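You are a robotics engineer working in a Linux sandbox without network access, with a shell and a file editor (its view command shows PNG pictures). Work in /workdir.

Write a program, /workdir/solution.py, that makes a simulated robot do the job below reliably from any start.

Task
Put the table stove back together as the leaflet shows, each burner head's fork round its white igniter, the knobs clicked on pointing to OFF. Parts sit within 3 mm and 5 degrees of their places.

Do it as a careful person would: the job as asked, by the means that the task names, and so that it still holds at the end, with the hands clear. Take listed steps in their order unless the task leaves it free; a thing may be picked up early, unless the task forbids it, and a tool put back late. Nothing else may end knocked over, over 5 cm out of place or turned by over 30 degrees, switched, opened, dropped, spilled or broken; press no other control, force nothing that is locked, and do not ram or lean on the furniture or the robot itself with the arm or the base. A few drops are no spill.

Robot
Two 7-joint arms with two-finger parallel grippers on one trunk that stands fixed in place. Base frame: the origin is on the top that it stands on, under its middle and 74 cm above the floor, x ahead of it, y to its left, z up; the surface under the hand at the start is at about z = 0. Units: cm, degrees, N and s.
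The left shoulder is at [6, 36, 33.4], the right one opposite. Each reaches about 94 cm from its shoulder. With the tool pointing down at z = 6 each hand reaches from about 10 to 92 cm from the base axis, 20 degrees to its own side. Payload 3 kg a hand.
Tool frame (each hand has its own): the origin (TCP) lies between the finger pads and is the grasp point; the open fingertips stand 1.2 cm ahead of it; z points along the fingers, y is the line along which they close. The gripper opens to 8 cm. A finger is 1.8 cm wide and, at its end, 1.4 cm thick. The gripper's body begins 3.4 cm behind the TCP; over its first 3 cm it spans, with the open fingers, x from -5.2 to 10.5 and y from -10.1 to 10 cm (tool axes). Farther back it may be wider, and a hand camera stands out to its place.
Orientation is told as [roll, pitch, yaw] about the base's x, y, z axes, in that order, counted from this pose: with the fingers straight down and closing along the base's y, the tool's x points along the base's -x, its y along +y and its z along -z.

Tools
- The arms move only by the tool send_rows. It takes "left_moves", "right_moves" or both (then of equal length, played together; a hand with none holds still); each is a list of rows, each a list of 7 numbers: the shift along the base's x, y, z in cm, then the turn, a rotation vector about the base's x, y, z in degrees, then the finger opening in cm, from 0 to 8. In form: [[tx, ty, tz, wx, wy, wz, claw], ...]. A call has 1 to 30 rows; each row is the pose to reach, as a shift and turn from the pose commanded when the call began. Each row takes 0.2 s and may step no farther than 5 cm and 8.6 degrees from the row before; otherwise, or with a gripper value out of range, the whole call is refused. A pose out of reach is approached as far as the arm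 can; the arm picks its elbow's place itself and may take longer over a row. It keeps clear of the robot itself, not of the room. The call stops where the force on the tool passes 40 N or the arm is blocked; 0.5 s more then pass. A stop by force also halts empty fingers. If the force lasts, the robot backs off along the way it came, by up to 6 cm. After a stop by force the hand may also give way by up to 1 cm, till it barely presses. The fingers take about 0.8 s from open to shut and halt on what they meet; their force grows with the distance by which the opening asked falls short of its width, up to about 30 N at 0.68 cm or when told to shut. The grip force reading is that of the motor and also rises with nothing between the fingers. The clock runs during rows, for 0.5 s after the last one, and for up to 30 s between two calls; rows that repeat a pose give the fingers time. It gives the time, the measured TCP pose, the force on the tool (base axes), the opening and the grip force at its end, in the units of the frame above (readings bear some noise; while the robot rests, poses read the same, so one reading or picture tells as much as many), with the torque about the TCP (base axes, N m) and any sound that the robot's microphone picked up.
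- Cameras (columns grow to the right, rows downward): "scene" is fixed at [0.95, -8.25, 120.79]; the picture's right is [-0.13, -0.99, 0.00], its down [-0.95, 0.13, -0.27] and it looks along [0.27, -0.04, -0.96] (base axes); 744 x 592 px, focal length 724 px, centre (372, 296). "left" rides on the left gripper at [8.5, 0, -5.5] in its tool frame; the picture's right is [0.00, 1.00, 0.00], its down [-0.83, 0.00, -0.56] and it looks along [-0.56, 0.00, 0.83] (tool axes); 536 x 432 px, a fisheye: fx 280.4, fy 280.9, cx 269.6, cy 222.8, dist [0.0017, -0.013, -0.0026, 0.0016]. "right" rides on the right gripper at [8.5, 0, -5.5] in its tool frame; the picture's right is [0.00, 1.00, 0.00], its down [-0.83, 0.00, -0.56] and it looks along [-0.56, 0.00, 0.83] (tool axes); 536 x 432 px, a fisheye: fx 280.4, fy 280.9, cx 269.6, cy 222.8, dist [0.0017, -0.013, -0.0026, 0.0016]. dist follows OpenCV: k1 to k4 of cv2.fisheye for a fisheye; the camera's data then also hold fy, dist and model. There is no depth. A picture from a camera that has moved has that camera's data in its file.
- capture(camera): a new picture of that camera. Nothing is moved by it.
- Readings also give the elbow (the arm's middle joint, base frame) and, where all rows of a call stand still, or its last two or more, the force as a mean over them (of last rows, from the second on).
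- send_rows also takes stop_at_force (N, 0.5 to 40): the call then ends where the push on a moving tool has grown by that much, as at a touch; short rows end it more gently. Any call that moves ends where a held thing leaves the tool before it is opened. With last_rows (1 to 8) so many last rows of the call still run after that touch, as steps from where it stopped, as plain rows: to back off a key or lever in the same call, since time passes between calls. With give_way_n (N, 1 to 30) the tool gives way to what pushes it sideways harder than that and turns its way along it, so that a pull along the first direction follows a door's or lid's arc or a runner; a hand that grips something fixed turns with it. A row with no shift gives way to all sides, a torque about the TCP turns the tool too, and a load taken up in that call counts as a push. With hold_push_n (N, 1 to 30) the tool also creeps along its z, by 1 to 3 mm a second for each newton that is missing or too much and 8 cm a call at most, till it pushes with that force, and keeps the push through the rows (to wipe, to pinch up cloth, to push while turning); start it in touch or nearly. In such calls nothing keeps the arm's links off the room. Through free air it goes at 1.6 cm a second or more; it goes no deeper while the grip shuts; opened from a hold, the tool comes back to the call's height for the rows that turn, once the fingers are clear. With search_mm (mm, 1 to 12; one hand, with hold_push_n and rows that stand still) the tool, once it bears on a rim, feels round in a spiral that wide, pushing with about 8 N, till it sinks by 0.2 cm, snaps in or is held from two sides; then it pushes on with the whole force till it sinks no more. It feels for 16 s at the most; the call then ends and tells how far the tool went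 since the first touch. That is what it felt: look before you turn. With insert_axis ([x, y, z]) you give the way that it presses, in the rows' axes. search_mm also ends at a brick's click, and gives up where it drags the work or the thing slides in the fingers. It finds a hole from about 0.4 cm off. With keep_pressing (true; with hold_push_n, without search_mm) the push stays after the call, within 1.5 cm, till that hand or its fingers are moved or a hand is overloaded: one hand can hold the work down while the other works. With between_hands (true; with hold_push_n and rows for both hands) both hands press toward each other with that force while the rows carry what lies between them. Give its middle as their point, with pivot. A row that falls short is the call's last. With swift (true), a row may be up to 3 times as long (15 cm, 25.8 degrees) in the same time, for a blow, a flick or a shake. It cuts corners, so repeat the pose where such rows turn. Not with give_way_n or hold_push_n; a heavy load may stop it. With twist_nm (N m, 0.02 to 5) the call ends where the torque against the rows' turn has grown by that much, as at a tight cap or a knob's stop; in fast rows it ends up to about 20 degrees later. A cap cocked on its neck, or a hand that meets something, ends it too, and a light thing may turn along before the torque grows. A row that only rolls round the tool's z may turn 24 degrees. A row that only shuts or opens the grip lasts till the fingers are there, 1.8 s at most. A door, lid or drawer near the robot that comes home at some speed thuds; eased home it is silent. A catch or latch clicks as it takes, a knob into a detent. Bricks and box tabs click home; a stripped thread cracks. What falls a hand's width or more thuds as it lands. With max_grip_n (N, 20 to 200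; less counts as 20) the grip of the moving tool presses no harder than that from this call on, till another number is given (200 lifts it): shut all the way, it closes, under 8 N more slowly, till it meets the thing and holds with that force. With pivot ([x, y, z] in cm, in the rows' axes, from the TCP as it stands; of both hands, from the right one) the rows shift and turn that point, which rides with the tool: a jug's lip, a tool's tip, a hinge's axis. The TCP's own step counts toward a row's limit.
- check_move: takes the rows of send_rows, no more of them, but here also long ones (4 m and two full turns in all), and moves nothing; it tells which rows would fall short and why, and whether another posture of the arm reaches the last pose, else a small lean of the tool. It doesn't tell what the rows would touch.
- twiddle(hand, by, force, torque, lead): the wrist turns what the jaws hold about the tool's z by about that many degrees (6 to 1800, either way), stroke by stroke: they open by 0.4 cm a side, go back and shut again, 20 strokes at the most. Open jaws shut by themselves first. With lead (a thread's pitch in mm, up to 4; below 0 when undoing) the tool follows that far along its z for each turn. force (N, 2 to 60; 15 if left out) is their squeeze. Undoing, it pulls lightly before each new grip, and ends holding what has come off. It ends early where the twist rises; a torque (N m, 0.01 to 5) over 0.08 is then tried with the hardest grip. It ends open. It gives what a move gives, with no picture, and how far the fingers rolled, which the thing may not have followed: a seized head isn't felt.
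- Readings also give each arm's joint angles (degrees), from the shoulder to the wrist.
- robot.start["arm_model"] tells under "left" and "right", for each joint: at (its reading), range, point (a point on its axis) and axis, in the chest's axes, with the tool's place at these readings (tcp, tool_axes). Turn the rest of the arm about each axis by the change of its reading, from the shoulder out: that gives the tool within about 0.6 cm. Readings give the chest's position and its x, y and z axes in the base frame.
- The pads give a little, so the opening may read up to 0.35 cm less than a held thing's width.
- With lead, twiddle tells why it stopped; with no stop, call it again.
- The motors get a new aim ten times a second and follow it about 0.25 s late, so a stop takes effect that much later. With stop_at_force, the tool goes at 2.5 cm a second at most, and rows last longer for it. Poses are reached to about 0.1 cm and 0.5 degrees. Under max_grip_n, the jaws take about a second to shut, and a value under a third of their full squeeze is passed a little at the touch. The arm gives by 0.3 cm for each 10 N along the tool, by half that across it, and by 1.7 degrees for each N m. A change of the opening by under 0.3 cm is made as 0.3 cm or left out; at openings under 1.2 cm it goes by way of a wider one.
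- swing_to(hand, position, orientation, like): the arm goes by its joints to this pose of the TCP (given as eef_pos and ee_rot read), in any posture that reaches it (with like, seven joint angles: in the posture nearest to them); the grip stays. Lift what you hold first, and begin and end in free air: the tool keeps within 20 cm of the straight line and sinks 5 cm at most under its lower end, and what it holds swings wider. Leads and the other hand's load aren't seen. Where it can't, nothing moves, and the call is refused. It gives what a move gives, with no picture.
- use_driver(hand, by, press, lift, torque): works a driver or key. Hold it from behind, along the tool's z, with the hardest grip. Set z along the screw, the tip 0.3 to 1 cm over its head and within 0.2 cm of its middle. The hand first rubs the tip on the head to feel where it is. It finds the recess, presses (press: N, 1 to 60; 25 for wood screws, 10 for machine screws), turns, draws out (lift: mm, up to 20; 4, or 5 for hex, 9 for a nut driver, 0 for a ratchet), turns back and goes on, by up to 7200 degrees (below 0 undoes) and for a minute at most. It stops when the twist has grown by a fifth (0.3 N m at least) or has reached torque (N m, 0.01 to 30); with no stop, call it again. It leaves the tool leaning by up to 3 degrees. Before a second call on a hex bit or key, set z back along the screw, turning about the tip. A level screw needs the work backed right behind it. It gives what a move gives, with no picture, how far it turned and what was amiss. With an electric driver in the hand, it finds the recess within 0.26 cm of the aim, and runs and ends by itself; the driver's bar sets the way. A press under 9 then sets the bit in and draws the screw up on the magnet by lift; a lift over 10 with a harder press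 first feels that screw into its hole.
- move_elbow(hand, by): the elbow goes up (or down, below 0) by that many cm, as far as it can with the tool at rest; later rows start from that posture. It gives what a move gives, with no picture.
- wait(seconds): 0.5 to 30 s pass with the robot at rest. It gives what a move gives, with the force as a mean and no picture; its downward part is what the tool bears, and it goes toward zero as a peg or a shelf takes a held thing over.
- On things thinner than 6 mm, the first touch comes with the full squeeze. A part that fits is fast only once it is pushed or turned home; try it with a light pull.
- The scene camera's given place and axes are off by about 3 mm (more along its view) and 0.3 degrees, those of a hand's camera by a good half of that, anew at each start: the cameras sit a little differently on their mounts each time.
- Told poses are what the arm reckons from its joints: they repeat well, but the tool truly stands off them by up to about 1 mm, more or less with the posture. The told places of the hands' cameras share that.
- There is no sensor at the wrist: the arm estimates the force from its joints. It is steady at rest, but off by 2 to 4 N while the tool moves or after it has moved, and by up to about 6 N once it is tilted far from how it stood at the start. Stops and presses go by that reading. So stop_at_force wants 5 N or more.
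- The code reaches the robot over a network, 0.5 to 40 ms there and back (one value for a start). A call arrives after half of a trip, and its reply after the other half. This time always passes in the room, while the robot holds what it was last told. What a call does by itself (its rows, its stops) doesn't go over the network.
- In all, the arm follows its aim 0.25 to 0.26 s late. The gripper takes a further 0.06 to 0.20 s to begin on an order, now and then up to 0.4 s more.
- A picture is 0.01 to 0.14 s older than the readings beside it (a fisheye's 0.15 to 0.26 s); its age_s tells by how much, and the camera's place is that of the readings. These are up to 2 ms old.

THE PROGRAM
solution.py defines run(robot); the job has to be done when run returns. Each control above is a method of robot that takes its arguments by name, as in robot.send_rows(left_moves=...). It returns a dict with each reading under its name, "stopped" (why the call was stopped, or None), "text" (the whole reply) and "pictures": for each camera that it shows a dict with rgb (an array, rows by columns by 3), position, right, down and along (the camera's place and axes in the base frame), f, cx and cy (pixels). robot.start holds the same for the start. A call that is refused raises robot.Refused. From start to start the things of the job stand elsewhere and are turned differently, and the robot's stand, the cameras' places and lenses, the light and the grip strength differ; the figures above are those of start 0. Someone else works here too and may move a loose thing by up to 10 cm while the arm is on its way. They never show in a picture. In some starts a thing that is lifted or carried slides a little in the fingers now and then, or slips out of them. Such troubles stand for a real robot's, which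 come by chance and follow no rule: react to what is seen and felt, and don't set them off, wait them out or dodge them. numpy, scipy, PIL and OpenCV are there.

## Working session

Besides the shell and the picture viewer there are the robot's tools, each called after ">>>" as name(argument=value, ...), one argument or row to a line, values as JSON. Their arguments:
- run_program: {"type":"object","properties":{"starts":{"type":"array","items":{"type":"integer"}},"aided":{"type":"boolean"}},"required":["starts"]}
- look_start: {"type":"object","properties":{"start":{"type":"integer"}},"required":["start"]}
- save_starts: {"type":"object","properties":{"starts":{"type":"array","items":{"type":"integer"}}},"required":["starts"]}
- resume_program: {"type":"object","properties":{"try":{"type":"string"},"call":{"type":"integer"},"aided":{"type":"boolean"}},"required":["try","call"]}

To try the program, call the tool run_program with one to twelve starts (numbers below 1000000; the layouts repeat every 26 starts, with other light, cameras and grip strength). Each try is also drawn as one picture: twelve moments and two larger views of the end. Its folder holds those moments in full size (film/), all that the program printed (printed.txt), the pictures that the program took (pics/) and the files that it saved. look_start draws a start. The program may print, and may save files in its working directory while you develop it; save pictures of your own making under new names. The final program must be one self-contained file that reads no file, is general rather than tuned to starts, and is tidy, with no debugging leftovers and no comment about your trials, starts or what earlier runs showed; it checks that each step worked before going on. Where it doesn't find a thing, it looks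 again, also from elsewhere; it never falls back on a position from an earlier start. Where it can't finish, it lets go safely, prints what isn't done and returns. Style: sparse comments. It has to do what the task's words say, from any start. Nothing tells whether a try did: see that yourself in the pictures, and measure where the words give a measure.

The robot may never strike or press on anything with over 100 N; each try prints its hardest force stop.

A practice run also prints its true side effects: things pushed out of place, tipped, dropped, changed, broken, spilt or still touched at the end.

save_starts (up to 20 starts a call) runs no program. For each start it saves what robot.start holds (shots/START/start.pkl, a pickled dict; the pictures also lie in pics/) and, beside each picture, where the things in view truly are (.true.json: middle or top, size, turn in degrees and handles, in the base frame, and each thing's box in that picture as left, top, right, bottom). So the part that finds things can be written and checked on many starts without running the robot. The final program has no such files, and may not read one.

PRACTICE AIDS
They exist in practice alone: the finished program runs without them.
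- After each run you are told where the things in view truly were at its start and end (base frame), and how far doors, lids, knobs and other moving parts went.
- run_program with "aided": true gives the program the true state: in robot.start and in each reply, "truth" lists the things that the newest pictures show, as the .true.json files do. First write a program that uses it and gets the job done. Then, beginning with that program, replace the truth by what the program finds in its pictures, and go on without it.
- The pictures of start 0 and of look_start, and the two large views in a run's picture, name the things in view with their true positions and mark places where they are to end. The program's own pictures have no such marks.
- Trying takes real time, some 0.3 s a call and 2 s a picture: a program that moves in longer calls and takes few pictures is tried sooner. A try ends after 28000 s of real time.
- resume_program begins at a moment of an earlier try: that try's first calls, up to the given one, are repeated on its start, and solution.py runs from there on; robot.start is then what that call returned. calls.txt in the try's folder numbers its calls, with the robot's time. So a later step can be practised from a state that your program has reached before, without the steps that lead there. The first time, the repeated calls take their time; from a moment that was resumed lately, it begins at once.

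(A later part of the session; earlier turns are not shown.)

```bash
cd /workdir/dev && wc -l p*.py dbg.py && cat build.sh && cat p1_base.py p2_parts.py
```

```text
  104 p1_base.py
  285 p1v_vision.py
   92 p2_parts.py
   31 p2_shapes.py
  146 p2f_find.py
  244 p3_arm.py
   72 p4_hand.py
  395 p5_job.py
   70 dbg.py
 1439 total
#!/bin/bash
cd /workdir/dev
cat p1_base.py p1v_vision.py p2_parts.py p2f_find.py p3_arm.py p4_hand.py p5_job.py "$@" > ../solution.py
python3 -c "import ast;ast.parse(open('/workdir/solution.py').read())"
"""Put the table stove together in the leaflet's order. Units: cm, degrees, N."""
from itertools import product

import cv2
import numpy as np
from scipy.optimize import linear_sum_assignment
from scipy.spatial.transform import Rotation

DOWN = np.diag([-1.0, 1.0, -1.0, 1.0])
UP = np.array([0.0, 0.0, 1.0])
TIP = 1.2


class Trouble(Exception):
    """A step did not work out."""


class Refusal(Trouble):
    """The robot would not make a move."""


class Slip(Trouble):
    """The load is no longer in the fingers."""


# ---------------------------------------------------------------- geometry

def about(axis, angle):
    c, s = np.cos(np.radians(angle)), np.sin(np.radians(angle))
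    i, j = (axis + 1) % 3, (axis + 2) % 3
    m = np.zeros(np.shape(c) + (3, 3))
    m[..., axis, axis], m[..., i, i], m[..., j, j], m[..., j, i], m[..., i, j] = 1, c, c, s, -s
    return m


def frame(place=(0, 0, 0), turn=None):
    t = np.eye(4)
    t[:3, 3] = place
    if turn is not None:
        t[:3, :3] = turn
    return t


def flat(x, y, z=0.0, yaw=0.0):
    return frame((x, y, z), about(2, yaw))


def hand_pose(x, y, z, yaw=0.0, lean=0.0):
    return frame((x, y, z), about(2, yaw) @ about(1, -lean)) @ DOWN


def raised(t, height):
    return flat(0, 0, height) @ t


def apply(t, points):
    return np.asarray(points, float) @ t[:3, :3].T + t[:3, 3]


def inverse(t):
    return frame(-t[:3, 3] @ t[:3, :3], t[:3, :3].T)


def nudge(v):
    return frame(v[:3], Rotation.from_rotvec(v[3:6], degrees=True).as_matrix())


def turn_vector(m):
    return Rotation.from_matrix(m[:3, :3]).as_rotvec(degrees=True)


def yaw_of(t):
    return np.degrees(np.arctan2(t[1, 0], t[0, 0]))


def tilt_of(t):
    return np.degrees(np.arccos(min(1.0, t[2, 2])))


def wrap(angle, period=360):
    return (angle + period / 2) % period - period / 2


def norm(v):
    return np.linalg.norm(v, axis=-1)


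def unit(v):
    return v / (norm(v)[..., None] + 1e-12)


def dot(a, b):
    return (a * b).sum(-1)


def apart(a, b):
    return norm(a[:2, 3] - b[:2, 3])


def circle(radius, z, count):
    a = np.arange(count) * 2 * np.pi / count
    return np.stack([radius * np.cos(a), radius * np.sin(a), np.full(count, float(z))], 1)


# ---------------------------------------------------------------- the stove and its parts
# A part's frame has its origin under its middle and x towards its igniter hole, fork or pointer.
# The stove's frame has its origin on the table, x towards its back.

STOVE_X, STOVE_Y, TOP = 11.0, 19.0, 6.0
BURNERS = {"large": (2.7, 6.55, 9.7), "small": (2.0, 5.25, -10.3)}
JET_X, SPINDLE_X, SPINDLE_Y = 2.0, -8.0, 3.6
BODY = [Box((-STOVE_X, STOVE_X), (-STOVE_Y, STOVE_Y), (0.8, TOP), 0.6)]
JETS = [Ring(0, 0.7, TOP, TOP + 1.7, 0, JET_X, y) for head, pan, y in BURNERS.values()]
IGNITERS = [Ring(0, 0.26, TOP, TOP + 1.45, 0, JET_X + head + 0.8, y) for head, pan, y in BURNERS.values()]
SPINDLES = [Ring(0, 0.3, TOP, TOP + 1.33, 0.3, SPINDLE_X, y) for y in (SPINDLE_Y, -SPINDLE_Y)]
STOVE = BODY + JETS + IGNITERS
SHEET, SHEET_LEAN = [Box((0, 0.05), (-21, 21), (0.3, 29.7))], frame(turn=about(1, 27))
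ALL_ROUND = range(0, 360, 15)
DETOUR = 30


class Grip:
    """A way to take a part: the hand is turned by angle, its fingertips meet at site, width apart.
    With a drawback of DETOUR it only serves to bring the part to where it can be taken better."""

    def __init__(self, angle, site, width, drawback=0.0):
        self.angle, self.site, self.width, self.drawback = angle, site, width, drawback
        self.opening = min(8.0, max(2.4, width + 1.5))

    def tool(self, lean):
        x, y, z = self.site
        c, s = np.cos(np.radians(lean)), np.sin(np.radians(lean))
        return flat(0, 0, 0, self.angle) @ hand_pose(x - 0.8 * s, y, z + 0.9 * abs(s) + TIP * c, 0, lean)


class Part:
    """body is what is round about a part, key what shows how it is turned; it is alike again after period degrees."""

    def __init__(self, name, kind, seat, grips, body, key=(), period=0):
        self.name, self.kind, self.seat, self.grips = name, kind, seat, grips
        self.body, self.key, self.shape, self.period = body, list(key), body + list(key), period
        corners = np.vstack([solid.edges(9 * UP) for solid in self.shape])
        self.radius, self.height = norm(corners[:, :2]).max(), corners[:, 2].max()
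        self.pose, self.fitted = None, False

    def post(self):
        """An upright cylinder round the part: x, y, radius, top."""
        top = apply(self.pose, np.vstack([circle(self.radius, z, 8) for z in (0, self.height)]))[:, 2].max()
        return (*self.pose[:2, 3], self.radius, top)

    def balls(self):
        ring = np.vstack([circle(self.radius - 0.9, 0.8, int(self.radius * 3)), [(0, 0, 0.8)]])
        return np.column_stack([ring, np.full(len(ring), 1.1)])


def across(radius, z, drawback=0):
    return [Grip(angle, (0, 0, z), 2 * radius, drawback) for angle in ALL_ROUND]


def burner_parts(size):
    head, pan, y = BURNERS[size]

    def part(title, kind, z, *more):
        return Part(f"{size} {title}", kind, flat(JET_X, y, TOP + z), *more)

    rim = [Grip(a, (0, s * (pan - 0.13), 0.36), 0.26) for a in ALL_ROUND for s in (1, -1)]
    dish = [Ring(pan - 0.26, pan, 0, 1.4), Ring(0.82, pan - 0.26, 0, 0.3)]
    forked = [Grip(a + b, (0, 0, 0.12), 2 * head, (180 - a) / 90) for a in (180, 0) for b in range(-30, 31, 15)]
    forked += [Grip(s * 90, (0, -s * 0.65, 0.12), 2 * head + 1.3, 3) for s in (1, -1)]
    forked += across(head - 0.87, 1.35, DETOUR)
    fork = [Box((head - 0.2, head + 1.27), (s * 0.45, s * 0.8), (0, 0.88)) for s in (1, -1)]
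    by_prong = [Grip(a, (s * (head + 1.7), 0, 3.4), 0.56, s + 1) for a in range(45, 360, 90) for s in (-1, 1)]
    prongs = [Box((inner, pan + 1.03), (-0.28, 0.28), zs, yaw=yaw) for yaw in range(45, 360, 90)
              for inner, zs in ((pan + 0.45, (0.78, 4.15)), (head + 0.35, (4.15, 5.2)))]
    return [
        part("drip pan", "pan", 0, rim, dish, [Ring(0.43, 0.43, 0, 0.3, x=head + 0.8)], 360),
        part("burner head", "head", 0.3, forked,
             [Ring(0.78, head - 0.03, 0, 1.27), Ring(0.78, head - 0.87, 1.27, 1.8)], fork, 360),
        part("flame crown", "crown", 1.6, across(head + 0.1, 0.12), [Ring(head - 0.7, head + 0.07, 0, 1.2, 0.03)]),
        part("burner cap", "cap", 2.2, across(head + 0.2, 0.12),
             [Ring(0, head + 0.19, 0.6, 1.4, 0.33), Ring(0, head - 0.9, 0, 0.6)]),
        part("pan support", "support", 0, by_prong, [Ring(pan + 0.25, pan + 0.92, 0, 0.78)], prongs, 90)]


def stove_parts():
    """The parts in the leaflet's order."""
    parts = [part for pair in zip(burner_parts("large"), burner_parts("small")) for part in pair]
    parts.append(Part("coffee pot ring", "ring", raised(parts[-1].seat, 4.5), across(2.8, 0.12),
                      [Ring(1.77, 2.2, 0, 1.2), Ring(2.1, 2.78, 0.72, 1.14)]))
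    by_fin = [Grip(a, (0, 0, z), 1.0, 4 * (z - 1.42)) for a in (0, 180) for z in (1.42, 2.0)]
    by_fin += [Grip(a, (x, 0, 1.9), 1.0, DETOUR) for a in (0, 180) for x in (-1.2, 1.2)]
    fin = [Box((-1.72, 1.72), (-0.51, 0.51), (1.33, 2.8), 0.28), Box((0.1, 1.5), (-0.14, 0.14), (2.8, 2.82))]
    return parts + [Part("gas knob", "knob", flat(SPINDLE_X, y, TOP + 0.1), by_fin + across(1.8, 0.2, DETOUR),
                         [Ring(0, 1.77, 0, 1.33, 0.06)], fin, 360) for y in (SPINDLE_Y, -SPINDLE_Y)]
```

```bash
cd /workdir/dev && cat p5_job.py
```

```text
# ---------------------------------------------------------------- the job

CRUISE = 13.5
LEANS = [(0,), (12, -12), (22, -24), (-36, 6, -6), (-46, 33)]
LOOKOUTS = [(56, -6), (56, -38), (30, -38), (28, -4), (30, 36), (56, 36)]
ELSEWHERE = [(0, 0), (-7, 7), (6, -3)]
RESTS_ON = {"crown": "head", "cap": "crown", "ring": "support"}


class Job:
    def __init__(self, robot):
        self.robot, self.reply = robot, robot.start
        self.hands = [Hand(self, "right"), Hand(self, "left")]
        self.parts = stove_parts()
        self.stove, self.leaflet, self.wall = None, None, -52.0

    # ---- moving about

    def other(self, hand):
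        return self.hands[hand is self.hands[0]]

    def space(self, hand, skip=(), opening=None):
        """The room as it is now or, given an opening, as it will be for that hand with the other one parked."""
        other, extra = self.other(hand), finger_balls(opening or hand.gap)
        if hand.load and not opening:
            balls = hand.load.balls()
            extra = np.vstack([extra, np.column_stack([apply(hand.hold, balls[:, :3]), balls[:, 3]])])
        posts = [p.post() for p in self.parts if p.pose is not None and p is not hand.load and p not in skip]
        if self.stove is not None:
            posts += [(*apply(self.stove, pin.middle)[:2], pin.outer, pin.top) for pin in JETS + IGNITERS
                      if not any(norm(p.seat[:2, 3] - pin.middle[:2]) < 4 for p in skip)]
        others = np.vstack([other.arm.balls(PARKED if opening else other.q, finger_balls(8)), other.arm.foot])
        return Space(hand.arm, others, self.wall, self.stove, self.leaflet, posts, extra)

    def travel(self, hand, q, skip=()):
        if np.abs(q - hand.q).max() < 0.3:
            return
        stops = self.space(hand, skip).route(hand.q, q, 12 if hand.load else 30)
        if stops is None:
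            raise Trouble(f"there is no free way for the {hand.name} arm")
        for stop in stops:
            hand.swing(stop)

    def park(self, hand):
        if not hand.parked:
            self.travel(hand, PARKED)

    def look_from(self, hand, pose):
        self.park(self.other(hand))
        if hand.claw < 8:
            hand.fingers(8)
        run, _ = self.space(hand).reach([pose], hand.q)
        if run is not None:
            self.travel(hand, run[0])
        return hand.look()

    # ---- looking

    def screens(self, *but):
        things = [(BODY, self.stove), (SHEET, self.leaflet @ SHEET_LEAN)]
        return things + self.fittings(*but)

    def fittings(self, *but):
        return [(p.shape, p.pose) for p in self.parts if p.fitted and p not in but]

    def overview(self, dx, dy):
        return [self.look_from(self.hands[y > 0], hand_pose(x + dx, y + dy, 34, 0, -20)) for x, y in LOOKOUTS]

    def explore(self):
        """Find the stove, the room round it and the parts, and align both cameras on the stove."""
        for hand in self.hands:
            self.park(hand)
        for shift in ELSEWHERE:
            views = self.overview(*shift)
            stove, score = find_stove(views[::3], flat(40, -5), (16, 26, 20))
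            if score > 0.45:
                break
        else:
            raise Trouble("the stove is not to be seen")
        self.stove, self.leaflet = stove, find_leaflet(views, stove)
        for hand in self.hands[::-1]:
            side = hand.arm.side
            for rise in (0, 3):
                close = [self.look_from(hand, self.stove @ hand_pose(x, side * y, z + rise, side * yaw))
                         for x, y, z, yaw in ((-3, 0, 24, 0), (2, 4, 17, -90), (2, -4, 17, 90))]
                stove, score = align_camera(hand, close, self.stove)
                if score > 0.5:
                    self.stove = stove
                    break
            else:
                raise Trouble(f"the {hand.name} camera does not show the stove clearly")
        self.take_stock(views)
        places = [p.pose[1, 3] - p.radius - 1 for p in self.parts if p.pose is not None]
        self.wall = find_wall(views[1:3], min(places + [-48]))

    def take_stock(self, views):
        loose = [p for p in self.parts if not p.fitted]
        found = find_parts(views, loose, self.screens())
        for part in loose:
            part.pose = found[part][0] if part in found else None

    def seek(self, part):
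        for shift in ELSEWHERE:
            views = self.overview(*shift)
            stove, score = find_stove(views[::3], self.stove, (11, 11, 16))
            if score > 0.45 and apart(stove, self.stove) > 1:
                self.shift_stove(stove)
            self.take_stock(views)
            if part.pose is not None:
                return
        raise Trouble(f"the {part.name} is not to be seen")

    def shift_stove(self, pose):
        for part in self.parts:
            if part.fitted:
                part.pose = pose @ inverse(self.stove) @ part.pose
        self.stove = pose

    def locate(self, hand, part, close):
        """Look at a part that is about to be taken; tells whether it lies as it was thought to."""
        view, before, screens = hand.look(), part.pose, self.screens(part)
        if not close and Trace(view, part.shape, before, screens).share < 0.4:
            return True
        if tilt_of(before) > 2:
            pose, score = settle(view, part, before, (0.15, 0.15, 0.1, 2, 2, 2), screens)
        elif close:
            start = search(view, part.shape, before, 0.4, screens)
            pose, score = refine([view], part.shape, before, (0.1, 0.1, 0, 0, 0, 1.5), screens, start)
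        else:
            pose, score = match(view, part, before, 1.8, screens)
        if score < (0.33 if close else 0.38):
            part.pose = None
            raise Trouble(f"the {part.name} is no longer where it was")
        part.pose = pose
        return apart(pose, before) < 1 and abs(wrap(yaw_of(pose) - yaw_of(before))) < 12

    def inspect(self, hand, view):
        """See how the load sits in the fingers."""
        pose, score = settle(view, hand.load, view.tool, (0.35, 0.08, 0.3, 4, 12, 4), tail=hand.hold)
        if score < 0.42:
            raise Trouble(f"the {hand.load.name} does not show in the fingers")
        hand.hold = inverse(view.tool) @ pose

    def sight_stove(self, view, screens):
        start = search(view, STOVE, self.stove, 0.6, screens)
        pose, score = refine([view], STOVE, self.stove, (0.12, 0.12, 0, 0, 0, 0.12), screens, start)
        if score < 0.3:
            raise Trouble("the stove is not where it was")
        self.shift_stove(pose)

    def sight(self, hand, view):
        """See where the load belongs: on the stove, but centred on what it will rest on."""
        part, held = hand.load, [(hand.load.shape, view.tool @ hand.hold)]
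        self.sight_stove(view, self.fittings() + held)
        seat = self.stove @ part.seat
        for base in self.stack(part.seat):
            if base.kind == RESTS_ON.get(part.kind):
                pose, score = refine([view], base.shape, base.pose, (0.08, 0.08, 0, 0, 0, 1), self.fittings(base) + held)
                base.pose = pose if score > 0.4 else base.pose
                seat[:2, 3] += 0.75 * (base.pose - seat)[:2, 3]
        return seat

    def verify(self, part, view):
        """See whether a part that has been let go sits in its place."""
        self.sight_stove(view, self.fittings(part) + [(part.shape, part.pose)])
        seat = self.stove @ part.seat
        seat = seat @ flat(0, 0, 0, yaw_of(part.pose) - yaw_of(seat) - self.twist(part, part.pose))
        pose, score = settle(view, part, seat, (0.2, 0.2, 0.15, 4, 4, 3), self.fittings(part))
        off = inverse(seat) @ pose
        part.fitted = (score > 0.4 and apart(pose, seat) < 0.26 and off[2, 3] < 0.2 and tilt_of(pose) < 4
                       and abs(self.twist(part, pose)) < 4.5)
        if not part.fitted:
            part.pose = pose if score > 0.4 else None
            raise Trouble(f"the {part.name} does not sit right")
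        part.pose = flat(*pose[:2, 3], seat[2, 3], yaw_of(pose))

    def twist(self, part, pose):
        return wrap(yaw_of(pose) - yaw_of(self.stove @ part.seat), part.period) if part.period else 0

    # ---- planning

    def stack(self, place):
        """The fitted parts at a place on the stove."""
        return [p for p in self.parts if p.fitted and apart(p.seat, place) < 3]

    def around(self, part):
        """The part and what it lies on."""
        return [part] + self.stack(inverse(self.stove) @ part.pose)

    def pick_poses(self, part, tool, ahead=0):
        down = part.pose @ tool
        above = part.post()[3] + 0.7 + TIP - down[2, 3]
        return [flat(ahead, 0, max(CRUISE - part.pose[2, 3], 6.5)) @ down, raised(down, max(above, 1.5)), down]

    def pick_run(self, hand, part, grip, lean):
        """The postures that bring the fingers down to a part, and their cost."""
        space = self.space(hand, self.around(part), grip.opening)
        run, cost = space.reach(self.pick_poses(part, grip.tool(lean)), hand.q)
        if run is None and part.pose[0, 3] < 28:
            run, cost = space.reach(self.pick_poses(part, grip.tool(lean), 7), hand.q)
            cost += 3
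        return run, cost

    def place_poses(self, part, seat, tool):
        down = seat @ tool
        aside = unit((seat - down)[:2, 3]) * (part.radius + 1.5) * (part.kind == "pan")
        return [flat(*aside, 6.5) @ down, raised(down, 2.6), down]

    def place_run(self, hand, part, grip, tool, near=None):
        """The best turn of the part about its seat, the postures that bring it there, and their cost."""
        space = self.space(hand, [part] + self.stack(part.seat), grip.opening)
        if part.period:
            yaws = np.arange(0, 360, part.period)
        else:
            yaws = np.arange(0, 360, 90 if part.kind == "ring" else 30) - yaw_of(tool @ DOWN)
        options = [(yaw, *space.reach(self.place_poses(part, self.stove @ part.seat @ flat(0, 0, 0, yaw), tool), near))
                   for yaw in yaws]
        return min(options, key=lambda option: option[2])

    def plan(self, part, failed):
        """The hand, grip and lean that suit both where the part lies and where it belongs."""
        best, least = None, np.inf
        for level, leans in enumerate(LEANS):
            for hand, lean in product(self.hands, leans):
                placing = {}
                for grip in part.grips:
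                    down = part.pose @ grip.tool(lean)
                    cost = grip.drawback + 1.5 * level + 0.5 * hand.parked
                    cost += 3 * sum(norm(turn_vector(inverse(pose) @ down)) < 35 for pose in failed)
                    if cost < least:
                        cost += self.pick_run(hand, part, grip, lean)[1]
                    if cost < least and grip.drawback < DETOUR:
                        key = grip.site, grip.angle % (part.period or 1)
                        if key not in placing:
                            placing[key] = self.place_run(hand, part, grip, grip.tool(lean))[2]
                        cost += min(placing[key], DETOUR)
                    if cost < least:
                        best, least = (hand, grip, lean), cost
            if least < 7 + level:
                break
        if best is None:
            raise Trouble(f"there is no way to grip the {part.name}")
        return best

    def free_spots(self, part):
        """Places on the table with room for a part and the gripper, the best first."""
        spots = grid((20, 2), (44, 2)) + (38, 0)
        x, y, _ = apply(inverse(self.stove), np.pad(spots, ((0, 0), (0, 1)))).T
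        posts = np.array([p.post() for p in self.parts if p.pose is not None and p is not part]
                         + [(0, 0, 10, 0)] + [(*hand.arm.shoulder[:2], 14, 0) for hand in self.hands])
        room = np.minimum((norm(spots[:, None] - posts[:, :2]) - posts[:, 2]).min(1), spots[:, 1] - self.wall - 5)
        room = np.minimum(room, outside(-x - STOVE_X, abs(y) - STOVE_Y - 3) - 1) - part.radius
        order = np.argsort(0.08 * norm(spots - self.stove[:2, 3]) + 0.04 * norm(spots - part.pose[:2, 3]) - room.clip(max=8))
        return spots[order[room[order] > 0.5]]

    # ---- handling

    def pick(self, part, hand, grip, lean):
        """Take a part up; gives False if it lies otherwise than was planned for."""
        tool, skip = grip.tool(lean), self.around(part)
        self.park(self.other(hand))
        hand.fingers(grip.opening)
        for close in (False, True):
            run, _ = self.pick_run(hand, part, grip, lean)
            if run is None:
                raise Trouble(f"the {part.name} is out of reach")
            self.travel(hand, run[int(close)], skip * close)
            if not self.locate(hand, part, close):
                return False
        hover, above, down = self.pick_poses(part, tool)
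        hand.move(above)
        if hand.move(down, 0.3, stop_at_force=8) or norm((hand.pose - down)[:3, 3]) > 0.3:
            raise Trouble(f"the fingers did not get down to the {part.name}")
        hand.fingers(0)
        if abs(hand.gap + 0.15 - grip.width) > 0.45:
            hand.fingers(grip.opening)
            raise Trouble(f"the fingers missed the {part.name}")
        hand.load, hand.grip, hand.hold = part, grip, inverse(hand.pose) @ part.pose
        if hand.move(raised(hand.pose, 3), 0.5):
            raise Trouble(f"the {part.name} did not come up")
        self.travel(hand, run[0], skip)
        self.inspect(hand, hand.look())
        if tilt_of(hand.pose @ hand.hold) > tilt_of(part.pose) + 20:
            raise Trouble(f"the {part.name} hangs askew")
        return True

    def let_go(self, hand):
        part, hand.load = hand.load, None
        part.pose = hand.pose @ hand.hold
        hand.fingers(min(8, max(1.6, hand.grip.width + 0.8)))
        hand.move(raised(hand.pose, 7), 1.2)

    def lower(self, hand, down):
        """Lower the load till it touches; tells how far above the pose down the hand stays."""
        hand.move(raised(down, -0.5), 0.15, stop_at_force=6)
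        return hand.pose[2, 3] - down[2, 3]

    def click(self, hand, down, high):
        """Push a knob home on its spindle; tells whether it clicked."""
        heard = self.reply["text"]
        if high > 0.5:
            hand.send(np.zeros((3, 6)), hold_push_n=14, search_mm=3, insert_axis=[0, 0, -1])
            heard += self.reply["text"]
        for force in (20, 30):
            if "snap" not in heard and hand.pose[2, 3] - down[2, 3] < 0.5:
                hand.move(raised(hand.pose, -1.6), 0.1, stop_at_force=force)
                heard += self.reply["text"]
        return "snap" in heard

    def place(self, hand, part):
        skip = self.stack(part.seat)
        for _ in range(3):
            yaw, run, _ = self.place_run(hand, part, hand.grip, inverse(hand.hold), hand.q)
            if run is None or hand.grip.drawback >= DETOUR:
                raise Trouble(f"the {part.name} has to be taken another way")
            self.travel(hand, run[0])
            view = hand.look()
            self.inspect(hand, view)
            seat, hold = self.sight(hand, view) @ flat(0, 0, 0, yaw), hand.hold
            hand.move(raised(seat, 2.6) @ inverse(hold), 1.5)
            self.inspect(hand, hand.look())
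            down = seat @ inverse(hand.hold)
            hand.move(raised(down, 2.4))
            high = self.lower(hand, down)
            if self.click(hand, down, high) if part.kind == "knob" else high < 0.3:
                self.let_go(hand)
                return self.verify(part, hand.look())
            hand.move(raised(down, 4))
            self.inspect(hand, hand.look())
        raise Trouble(f"the {part.name} does not go home")

    def set_down(self, hand):
        """Put the load on a free place on the table."""
        part, space = hand.load, self.space(hand, [hand.load], hand.grip.opening)
        tool = inverse(hand.hold)
        for spot, tool in product(self.free_spots(part)[:120:4], (tool, hand.grip.tool(0))):
            downs = [flat(*spot, 0, yaw) @ tool for yaw in range(0, 360, 45)]
            runs = [space.reach([raised(down, CRUISE), raised(down, 4), down], hand.q) for down in downs]
            (run, cost), down = min(zip(runs, downs), key=lambda option: option[0][1])
            if cost < 12:
                self.travel(hand, run[0])
                if not hand.move(raised(down, 2), 0.5, stop_at_force=6):
                    self.lower(hand, down)
                self.let_go(hand)
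                part.pose = flat(*part.pose[:2, 3], 0, yaw_of(part.pose))
                return
        raise Trouble(f"there is no room to put the {part.name} down")

    def recover(self, slipped):
        """Get both hands empty and clear of the things."""
        for hand in self.hands:
            try:
                if hand.pose[2, 3] < CRUISE + 1:
                    hand.move(raised(hand.pose, CRUISE + 1.5 - hand.pose[2, 3]))
                if hand.load and not slipped:
                    self.set_down(hand)
            except Slip:
                slipped = True
            if hand.load and slipped:
                hand.load.pose, hand.load = None, None

    def fit(self, part):
        failed = []
        for _ in range(9):
            try:
                if part.pose is None:
                    self.seek(part)
                hand, grip, lean = self.plan(part, failed)
                failed.append(part.pose @ grip.tool(lean))
                if self.pick(part, hand, grip, lean):
                    return self.place(hand, part)
                failed.pop()
            except Trouble as trouble:
                print(f"Trying again: {trouble}.")
                self.recover(isinstance(trouble, Slip))
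        raise Trouble(f"the {part.name} could not be fitted")

    def assemble(self):
        try:
            self.explore()
            for part in self.parts:
                self.fit(part)
        except Trouble as trouble:
            print(f"Stopping: {trouble}.")
        for hand in self.hands:
            try:
                self.park(hand)
            except Trouble as trouble:
                print(f"Not parked: {trouble}.")
        left = [part.name for part in self.parts if not part.fitted]
        print("Not done: " + ", ".join(left) + "." if left else "The stove is together.")


def run(robot):
    Job(robot).assemble()
```

```bash
cd /workdir/dev && cat p3_arm.py p4_hand.py dbg.py
```

```text
# ---------------------------------------------------------------- arms and room

UPPER, FORE, CRANK, WRIST, HAND = 31.6, 38.4, 8.25, 8.8, 20.7
PARKED = np.array([0, -35, 0, 125, 0, 90, 0.0])
JOINT_WEIGHT = np.array([1.0, 1.3, 0.8, 1.0, 0.5, 0.6, 0.25])

# Balls (x, y, z, radius) that cover each link of the right arm; the left arm is its mirror image.
FOOT = [(0, 0, -31, 7.3), (0, 0, -26, 6.3), (0, 0, -21, 5.8), (-8, 3, -30, 6.5), (-8, -3, -30, 6.5)]
LINKS = [
    [(0, 0, -16, 5.8), (0, -1, -11, 5.8), (0, -4, -5, 5.8), (0, -7.4, 0, 5.6), (0, -2, 0, 5.6)],
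    [(0, 7.4, 0, 5.6), (0, 2, 0, 5.6), (0, 4, 6, 5.8), (0, 1, 12, 5.8), (0, 0, 18, 5.7)],
    [(-8.3, 0, -9, 5.7), (-5, 2, -5, 5.8), (0, 5.6, 0, 5.6), (0, 1, 0, 5.6)],
    [(0, -5.6, 0, 5.6), (-4, -2, 5, 5.8), (-8.3, 0, 10, 5.7)],
    [(0, 0, -23, 5.7), (0, 4, -18, 5), (0, 7.5, -13, 3.5), (0, 8.5, -7, 3.9), (0, 8.3, 0, 4.9), (0, 4, 0, 4.9)],
    [(0, -1, 0, 4.9), (-4.5, 0, 0, 4.8), (-8.8, 0, -4, 4.6), (-8.8, 0, 1, 4.6)],
    [(0, 0, -15, 4.6), (0, 0, -12, 4.4), (0, 7.3, -13, 2.8), (0, -7.3, -13, 2.8),
     (-3.9, 0, -5.2, 1.6), (-3.9, 0, -7.4, 1.6), (9, 0, -6.4, 2), (5.5, 0, -8, 1.3)]
    + [(0, y, z, r) for y in np.linspace(-8.2, 8.2, 7) for z, r in ((-5.7, 2.5), (-9.2, 2.9))],
]
MAST = np.array([(0, 0, 2.5, 5.0), (0, 0, 9.5, 3.4), (-5, 0, 10, 3.5), (-9, 0, 10, 3.5), (-14, 0, 90, 12)]
                + [(3.6 - 0.27 * z, 0, z, 2.8) for z in range(14, 84, 5)])


def finger_balls(gap):
    return np.array([(x, side * (gap / 2 + y), z, r) for side in (1, -1)
                     for x, y, z, r in ((0.3, 0.7, 0, 0.8), (-0.3, 0.7, 0, 0.8), (0, 1.1, -0.9, 1.15), (0, 2, -2.4, 1.4))])


def ball_gaps(a, b):
    """Distances between the surfaces of balls a (..., n, 4) and b (..., m, 4)."""
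    p, q = a[..., :3], b[..., :3]
    square = dot(p, p)[..., :, None] + dot(q, q)[..., None, :] - 2 * p @ np.swapaxes(q, -1, -2)
    return np.sqrt(np.maximum(square, 0)) - a[..., :, None, 3] - b[..., None, :, 3]


def outside(*excess):
    """Signed distance from a body, given by how far a point lies beyond each pair of its faces."""
    e = np.stack(np.broadcast_arrays(*excess), -1)
    return norm(np.maximum(e, 0)) + np.minimum(e.max(-1), 0)


class Arm:
    """Kinematics. Postures q are in the right arm's sense of turning; q * sign are the readings."""

    def __init__(self, start, name):
        model = start["arm_model"][name]
        self.name = name
        self.shoulder = np.add(model["point"][0], start["chest position"])
        self.side = np.sign(self.shoulder[1])
        self.sign = np.where(np.arange(7) % 2, 1.0, np.sign(model["axis"][0][2]))
        limits = np.sort(np.array(model["range"]) * self.sign[:, None], 1)
        self.low, self.high = limits[:, 0] + 2, limits[:, 1] - 2
        self.links = [np.array(link, float) * (1, -self.side, 1, 1) for link in LINKS]
        self.foot = np.array(FOOT, float) + np.append(self.shoulder, 0)

    def chain(self, q):
        turns = [about(2, q[..., 0])]
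        for i in range(1, 7):
            turns.append(turns[-1] @ about(2 - i % 2, q[..., i]))
        elbow = self.shoulder + turns[2] @ (CRANK, 0, UPPER)
        wrist = elbow + turns[3] @ (-CRANK, 0, FORE)
        tool = wrist + turns[5] @ (-WRIST, 0, HAND)
        return [self.shoulder + 0 * elbow] * 2 + [elbow, elbow, wrist, wrist, tool], turns

    def tool(self, q):
        places, turns = self.chain(q)
        return frame(places[6], turns[6])

    def balls(self, q, extra):
        places, turns = self.chain(q)
        out = []
        for place, turn, link in zip(places, turns, self.links[:6] + [np.vstack([self.links[6], extra])]):
            p = place[..., None, :] + link[:, :3] @ np.swapaxes(turn, -1, -2)
            out.append(np.concatenate([p, np.broadcast_to(link[:, 3:], p.shape[:-1] + (1,))], -1))
        return np.concatenate(out, -2)

    def postures(self, pose, step=2.0):
        """All postures that reach a pose, the last joint being stepped through its range."""
        def angle(a, b, axis):
            return np.arctan2(dot(np.cross(a, b), axis), dot(a, b))

        last = np.arange(self.low[6] + 0.01, self.high[6], step)
        sixth = pose[:3, :3] @ about(2, -last)
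        z, axis6 = pose[:3, 2], sixth[:, :, 1]
        d = pose[:3, 3] - HAND * z + WRIST * sixth[:, :, 0] - self.shoulder
        l1, l2 = np.hypot(UPPER, CRANK), np.hypot(FORE, CRANK)
        found = []
        with np.errstate(invalid="ignore", divide="ignore"):
            bend = (np.arccos((dot(d, d) - l1 ** 2 - l2 ** 2) / (2 * l1 * l2))
                    + np.arctan2(CRANK, UPPER) + np.arctan2(CRANK, FORE))[:, None]
            rise = np.arctan2(CRANK + FORE * np.sin(bend) - CRANK * np.cos(bend),
                              UPPER + FORE * np.cos(bend) + CRANK * np.sin(bend))
            d = unit(d)
            across = axis6 - dot(axis6, d)[:, None] * d
            c = (dot(axis6, d) / norm(across))[:, None] / np.tan(bend - rise)
            for way in (1, -1):
                n = c * unit(across) + way * np.sqrt(1 - c * c) * np.cross(d, unit(across))
                upper = np.cos(rise) * d + np.sin(rise) * n
                fore = np.cos(bend - rise) * d - np.sin(bend - rise) * n
                axis4 = np.cross(n, d)
                for lean in (1, -1):
                    first = np.arctan2(lean * upper[:, 1], lean * upper[:, 0])
                    axis2 = np.stack([-np.sin(first), np.cos(first), 0 * first], 1)
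                    found.append(np.degrees(np.stack(
                        [first, lean * np.arccos(upper[:, 2]), angle(axis2, axis4, upper), bend[:, 0],
                         angle(axis4, axis6, fore), angle(fore, z, axis6), np.radians(last)], 1)))
            q = np.concatenate(found)
            return q[((q > self.low) & (q < self.high)).all(1)]

    def awkwardness(self, q):
        slack = np.minimum(q - self.low, self.high - q)
        return (((np.maximum(0, 1 - slack / (12, 12, 12, 5, 12, 12, 15))) ** 2).sum(-1) * 2
                + (q[..., 2] / 60) ** 2 + np.abs(q[..., 4]) / 90 + (np.maximum(0, 50 - q[..., 3]) / 12) ** 2)


class Space:
    """What one arm, with its fingers and its load, has to keep clear of."""
    SELF, WALL, THING = 2.0, 0.8, 0.3

    def __init__(self, arm, others, wall, stove, leaflet, posts, extra):
        self.arm, self.wall, self.stove, self.leaflet, self.extra = arm, wall, stove, leaflet, extra
        self.others = np.vstack([MAST, others])
        self.posts = np.array(list(posts) + [(0, 0, 1, 0)], float)
        self.ends = np.cumsum([len(link) for link in arm.links])

    def clearances(self, q):
        """Room to spare from the own shoulder, the rest of the robot, the walls, the stove and the parts."""
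        balls = self.arm.balls(q, self.extra)
        moving, hand = balls[..., self.ends[0]:, :], balls[..., self.ends[3] + 2:, :]
        body = balls[..., self.ends[3] + 2:self.ends[6], :]
        own = np.minimum(ball_gaps(hand, balls[..., :self.ends[1], :]).min((-1, -2)),
                         ball_gaps(hand, self.arm.foot).min((-1, -2)))
        robot = ball_gaps(moving, self.others).min((-1, -2))
        x, y, z, r = np.moveaxis(moving, -1, 0)
        back = np.inf if self.leaflet is None else self.leaflet[0, 3] + 19.5
        walls = (np.minimum(y - self.wall, back - x) - r).min(-1)
        x, y, z, r = np.moveaxis(hand, -1, 0)
        posts = outside(np.hypot(x[..., None] - self.posts[:, 0], y[..., None] - self.posts[:, 1]) - self.posts[:, 2],
                        z[..., None] - self.posts[:, 3])
        mast_plate = outside(x - 7.3, abs(y) - 2.6, abs(z - 9.7) - 0.95)
        things = np.minimum((np.minimum(posts.min(-1), mast_plate) - r).min(-1), (body[..., 2] - body[..., 3]).min(-1))
        if self.stove is None:
            stove = (z - r - 18).min(-1)
        else:
            x, y, z = np.moveaxis(apply(inverse(self.stove), hand[..., :3]), -1, 0)
            box = outside(abs(x) - STOVE_X, abs(y) - STOVE_Y, z - TOP)
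            x, y, z = np.moveaxis(apply(inverse(self.leaflet), hand[..., :3]), -1, 0)
            leaflet = outside((0.51 * z - x - 0.8) / 1.12, abs(y) - 21.8, z - 27)
            stove = (np.minimum(box, leaflet) - r).min(-1)
        return np.stack([own - self.SELF, robot - self.SELF, walls - self.WALL, stove - self.THING,
                         things - self.THING], -1)

    def cost(self, q):
        room = self.clearances(q)
        tight = (np.maximum(0, 1 - room / (2.5, 2.5, 2.5, 1.2, 1.2)) ** 2).sum(-1)
        return np.where(room.min(-1) > 0, self.arm.awkwardness(q) + 2 * tight, np.inf)

    def reach(self, poses, near=None):
        """The best run of like postures through neighbouring poses, and its cost."""
        runs, total = None, 0.0
        for pose in poses[::-1]:
            q = self.arm.postures(pose)
            if not len(q):
                return None, np.inf
            if runs is None:
                awkward = self.arm.awkwardness(q)
                q = q[awkward < awkward.min() + 8]
                runs = q[::len(q) // 60 + 1, None]
            else:
                jump = norm((runs[:, :1] - q) * JOINT_WEIGHT)
                runs = np.concatenate([q[jump.argmin(1), None], runs], 1)
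                total = total + np.where(jump.min(1) < 30, (jump.min(1) / 30) ** 2, np.inf)
            total = total + self.cost(runs[:, 0]) / len(poses)
            runs, total = runs[np.isfinite(total)], total[np.isfinite(total)]
            if not len(runs):
                return None, np.inf
        if near is not None:
            total = total + norm((runs[:, 0] - near) * JOINT_WEIGHT) / 60
        return runs[total.argmin()], total.min()

    def passable(self, a, b, least, lean):
        q = np.linspace(a, b, int(np.abs(b - a).max() / 1.5) + 2)
        places, turns = self.arm.chain(q)
        height = places[6][:, 2]
        return ((self.clearances(q) > least).all() and -turns[6][:, 2, 2].max() > np.cos(np.radians(lean))
                and height.min() > min(height[0], height[-1]) - 3 and height.max() < max(height[0], height[-1]) + 4)

    def relax(self, path, cruise):
        """Pull a path taut, clear of everything, with the tool upright and near the cruising height."""
        def faults(q):
            places, turns = self.arm.chain(q)
            return np.concatenate([np.maximum(0, 2.5 - self.clearances(q)) * 12, turns[6][..., :2, 2] * 45,
                                   (places[6][..., 2:] - cruise[:, None]) * 0.8], -1)

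        def energy(p):
            return (faults(p[1:-1]) ** 2).sum() + ((np.diff(p, axis=0) * JOINT_WEIGHT) ** 2).sum()

        n = len(path) - 2
        spring = np.kron(2 * np.eye(n) - np.eye(n, k=1) - np.eye(n, k=-1), np.diag(JOINT_WEIGHT ** 2))
        damping, best = 0.3, energy(path)
        for _ in range(30):
            f = faults(path[1:-1] + np.vstack([np.zeros(7), 0.2 * np.eye(7)])[:, None])
            slope = np.moveaxis(f[1:] - f[0], 0, 1) / 0.2
            pull = (slope @ f[0][..., None])[..., 0] - np.diff(path, 2, axis=0) * JOINT_WEIGHT ** 2
            stiff = spring.copy()
            for i in range(n):
                stiff[7 * i:7 * i + 7, 7 * i:7 * i + 7] += slope[i] @ slope[i].T
            trial = path.copy()
            trial[1:-1] -= np.linalg.solve(stiff + damping * np.eye(7 * n), pull.ravel()).reshape(n, 7)
            trial[1:-1] = np.clip(trial[1:-1], self.arm.low, self.arm.high)
            now = energy(trial)
            if 0 <= best - now < 0.002 * best:
                break
            path, best, damping = (trial, now, damping / 2) if now < best else (path, best, damping * 5 + 0.1)
        return path

    def route(self, a, b, lean):
        """Postures to swing through from a to b, or None."""
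        ends = self.clearances(np.array([a, b])).min(0)
        tools = [self.arm.tool(a), self.arm.tool(b)]
        lean += max(tilt_of(t @ DOWN) for t in tools)
        roomy, least = np.minimum(ends - 0.3, 1.2), np.minimum(ends - 0.3, 0)
        if self.passable(a, b, roomy, lean):
            return [b]
        chance = np.random.default_rng(0)
        n = int(np.clip(np.abs((b - a) * JOINT_WEIGHT).max() / 5, 8, 22))
        for attempt in range(10):
            via = (a + b) / 2 + chance.normal(size=7) * min(attempt, 4) * (8, 8, 8, 8, 15, 10, 20)
            via = np.clip(via, self.arm.low, self.arm.high)
            path = np.vstack([np.linspace(a, via, n // 2 + 1), np.linspace(via, b, n // 2 + 1)[1:]])
            cruise = np.linspace(tools[0][2, 3], tools[1][2, 3], len(path))[1:-1] + min(attempt, 4) * 1.5
            path = self.relax(path, cruise)
            allowed = lean + 3 * attempt
            if all(self.passable(p, q, least, allowed) for p, q in zip(path, path[1:])):
                stops, i = [], 0
                while i < len(path) - 1:
                    i = next((j for j in range(len(path) - 1, i + 1, -1) if self.passable(
                        path[i], path[j], np.minimum(self.clearances(path[i:j + 1]).min(0) - 0.3, 1.2).clip(least),
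                        allowed)), i + 1)
                    stops.append(path[i])
                return stops
        return None


class Hand:
    """One arm with its gripper and camera. hold is the pose of the load in the tool's frame."""

    def __init__(self, job, name):
        self.job, self.robot, self.name = job, job.robot, name
        self.arm = Arm(job.robot.start, name)
        self.claw, self.load, self.grip, self.hold = min(8.0, self.gap), None, None, None
        self.mount = inverse(self.pose) @ camera_pose(job.robot.start["pictures"][name])

    def reading(self, what):
        return np.array(self.job.reply[self.name + "_" + what], float)

    @property
    def pose(self):
        turn = Rotation.from_euler("xyz", self.reading("ee_rot"), degrees=True)
        return frame(self.reading("eef_pos"), turn.as_matrix()) @ DOWN

    @property
    def q(self):
        return self.reading("joint angles") * self.arm.sign

    @property
    def gap(self):
        return float(self.reading("finger_gap"))

    @property
    def parked(self):
        return np.abs(self.q - PARKED).max() < 6

    def call(self, control, **arguments):
        try:
            self.job.reply = getattr(self.robot, control)(**arguments)
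        except self.robot.Refused as reason:
            raise Refusal(f"the {self.name} arm refused a move: {reason}")
        stopped = self.job.reply["stopped"]
        if self.load and stopped and "left the tool" in stopped:
            raise Slip(f"the {self.load.name} slipped out of the fingers")
        return stopped

    def swing(self, q):
        """Go to a posture by the joints or, if that is refused, lead the tool along the same way."""
        tool = self.arm.tool(q)
        turn = Rotation.from_matrix((tool @ DOWN)[:3, :3]).as_euler("xyz", degrees=True)
        try:
            stopped = self.call("swing_to", hand=self.name, position=tool[:3, 3].tolist(), orientation=turn.tolist(),
                                like=(q * self.arm.sign).tolist())
        except Refusal:
            way = np.linspace(self.q, q, int(np.abs(q - self.q).max() / 20) + 2)[1:]
            stopped = any(self.move(self.arm.tool(posture), 2) for posture in way)
        if stopped:
            raise Trouble(f"the {self.name} arm was stopped on its way")

    def move(self, target, step=1.0, **options):
        """Go straight to a pose; tells why the move was stopped, if it was."""
        now = self.pose
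        change = np.concatenate([target[:3, 3] - now[:3, 3], turn_vector(target @ inverse(now))])
        n = int(min(30, max(norm(change[:3]) / step, norm(change[3:]) / 4) + 1))
        return self.send([change * (i + 1) / n for i in range(n)], **options)

    def send(self, steps, **options):
        rows = [[*map(float, step), self.claw] for step in steps]
        return self.call("send_rows", **{self.name + "_moves": rows}, **options)

    def fingers(self, opening):
        self.claw = float(opening)
        self.send(np.zeros((3, 6)))

    def look(self):
        self.call("wait", seconds=0.5)
        return View(self.robot.capture(camera=self.name)["pictures"][self.name], self)




# ======== development trace (not part of the final program)
import pickle, time, traceback, builtins
LOG, TRACE, SHORT, STATE = [], open('trace.txt', 'w'), [], dict(truth=[], job=None, tag='', part=None)
np.set_printoptions(precision=2, suppress=True, linewidth=200)
def note(*a):
    builtins.print('%6.1f' % STATE['job'].reply['t'], *a, file=TRACE, flush=True)
def print(*a):
    note('>>', *a); SHORT.append('%d ' % STATE['job'].reply['t'] + ' '.join(map(str, a)).replace('Trying again: the ', ''))
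def truth_pose(t):
    p = flat(t['centre'][0], t['centre'][1], t['foot_top_z'][0], t['yaw'] + 90)
    return p @ flat(-0.75 * ('table stove' in t['name']), 0)
def versus(part, pose):
    if pose is None: return 'none'
    c = apply(pose, (0.65 * (part.kind == 'head'), 0, part.height / 2))
    T = [t for t in STATE['truth'] if t['name'] == part.name]
    if not T: return 'at %s tilt %.0f' % (c, tilt_of(pose))
    t = min(T, key=lambda t: norm(c - t['centre']))
    return 'err %s yaw %.1f tilt %.1f/%s true %s' % (c - t['centre'], wrap(yaw_of(pose) - t['yaw'] - 90, part.period) if part.period else 0, tilt_of(pose), t['tilt'], t['centre'])
def look(self):
    self.call('wait', seconds=0.5)
    r = self.robot.capture(camera=self.name); pic = dict(r['pictures'][self.name]); v = View(pic, self)
    STATE['truth'] = r.get('truth', []); job = self.job
    pic['png'] = cv2.imencode('.png', pic.pop('rgb'))[1]; v.index = len(LOG)
    LOG.append(dict(tag=[f.name for f in traceback.extract_stack()[-3:-1]], part=STATE['part'], cam=self.name, pic=pic, truth=STATE['truth'], tool=self.pose, gap=self.gap,
                    t=job.reply['t'], hold=self.hold if self.load else None, mount=self.mount, stove=job.stove, leaflet=job.leaflet, wall=job.wall,
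                    parts=[(p.pose, p.fitted) for p in job.parts], q=self.q))
    return v
Hand.look = look
def spy(owner, name, after):
    f = getattr(owner, name) if owner else globals()[name]
    def g(*a, **k):
        t = time.process_time(); r = f(*a, **k); after(r, time.process_time() - t, *a, **k); return r
    setattr(owner, name, g) if owner else globals().__setitem__(name, g)
_call = Hand.call
def call(self, control, **a):
    try:
        return _call(self, control, **a)
    except Refusal as e:
        note('   REFUSED', control, str(e)[:200], self.q.round(), np.round(a.get('like', [0]) * self.arm.sign)); SHORT.append('refused'); raise
    finally:
        r = self.job.reply; s = r['stopped']
        extra = [l for l in r['text'].split('\n') if not l.startswith(('t:', 'left_', 'right_', 'chest', 'head pan', 'truth', 'stopped')) and 'joints allow' not in l]
        if s or extra: note('    ', control, self.name, self.pose[:3, 3], 'F', r[self.name + '_ft_force'], 'gap', self.gap, '|', s and s.split('): ')[-1][:70], '|', str(extra)[:300])
Hand.call = call
def caller(): return traceback.extract_stack()[-4].name
spy(None, 'settle', lambda r, dt, v, part, *a, **k: note('  #%d' % v.index, caller(), part.name, '%.2f' % r[1], versus(part, r[0]), 'gap', v.hand.gap))
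spy(None, 'match', lambda r, dt, v, part, *a, **k: caller() == 'locate' and note('  #%d' % v.index, 'match', part.name, '%.2f' % r[1], versus(part, r[0])))
def after_refine(r, dt, views, shape, pose, *a, **k):
    if caller() in ('locate', 'sight', 'sight_stove'): d = inverse(pose) @ r[0]; note('  #%d' % views[0].index, caller(), '%.2f' % r[1], 'moved', d[:2, 3], '%.2f' % yaw_of(d))
spy(None, 'refine', after_refine)
spy(None, 'find_stove', lambda r, dt, *a: note('stove', r[0][:2, 3], '%.1f score %.2f cpu %.1f' % (yaw_of(r[0]), r[1], dt)))
spy(None, 'align_camera', lambda r, dt, h, *a: note('align', h.name, r[0][:2, 3], '%.2f score %.2f' % (yaw_of(r[0]), r[1]), h.mount[:3, 3]))
spy(None, 'find_wall', lambda r, dt, *a: note('wall', r, 'leaflet', STATE['job'].leaflet[:2, 3]))
spy(None, 'find_parts', lambda r, dt, *a: note('parts cpu %.0f' % dt, [(p.name[0] + p.kind, v[0][:2, 3].round().tolist(), round(float(v[1]), 2)) for p, v in r.items()]))
def after_plan(r, dt, job, part, failed):
    STATE['part'] = part.name; note('PLAN', part.name, part.pose[:3, 3], r[0].name, r[1].angle, np.array(r[1].site), r[2], 'cpu %.1f' % dt)
spy(Job, 'plan', after_plan)
spy(Job, 'lower', lambda r, dt, *a: note('  high %.2f' % r))
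spy(Job, 'verify', lambda r, dt, job, part, v: note('FITTED', part.name, (inverse(job.stove @ part.seat) @ part.pose)[:2, 3], '%.1f' % job.twist(part, part.pose)))
def run(robot):
    job = STATE['job'] = Job(robot)
    try:
        job.assemble()
    except Exception:
        note(traceback.format_exc()); SHORT.append('CRASH ' + traceback.format_exc()[-400:])
    finally:
        pickle.dump(LOG, open('log.pkl', 'wb'))
        builtins.print(' | '.join(SHORT)[:900])
```

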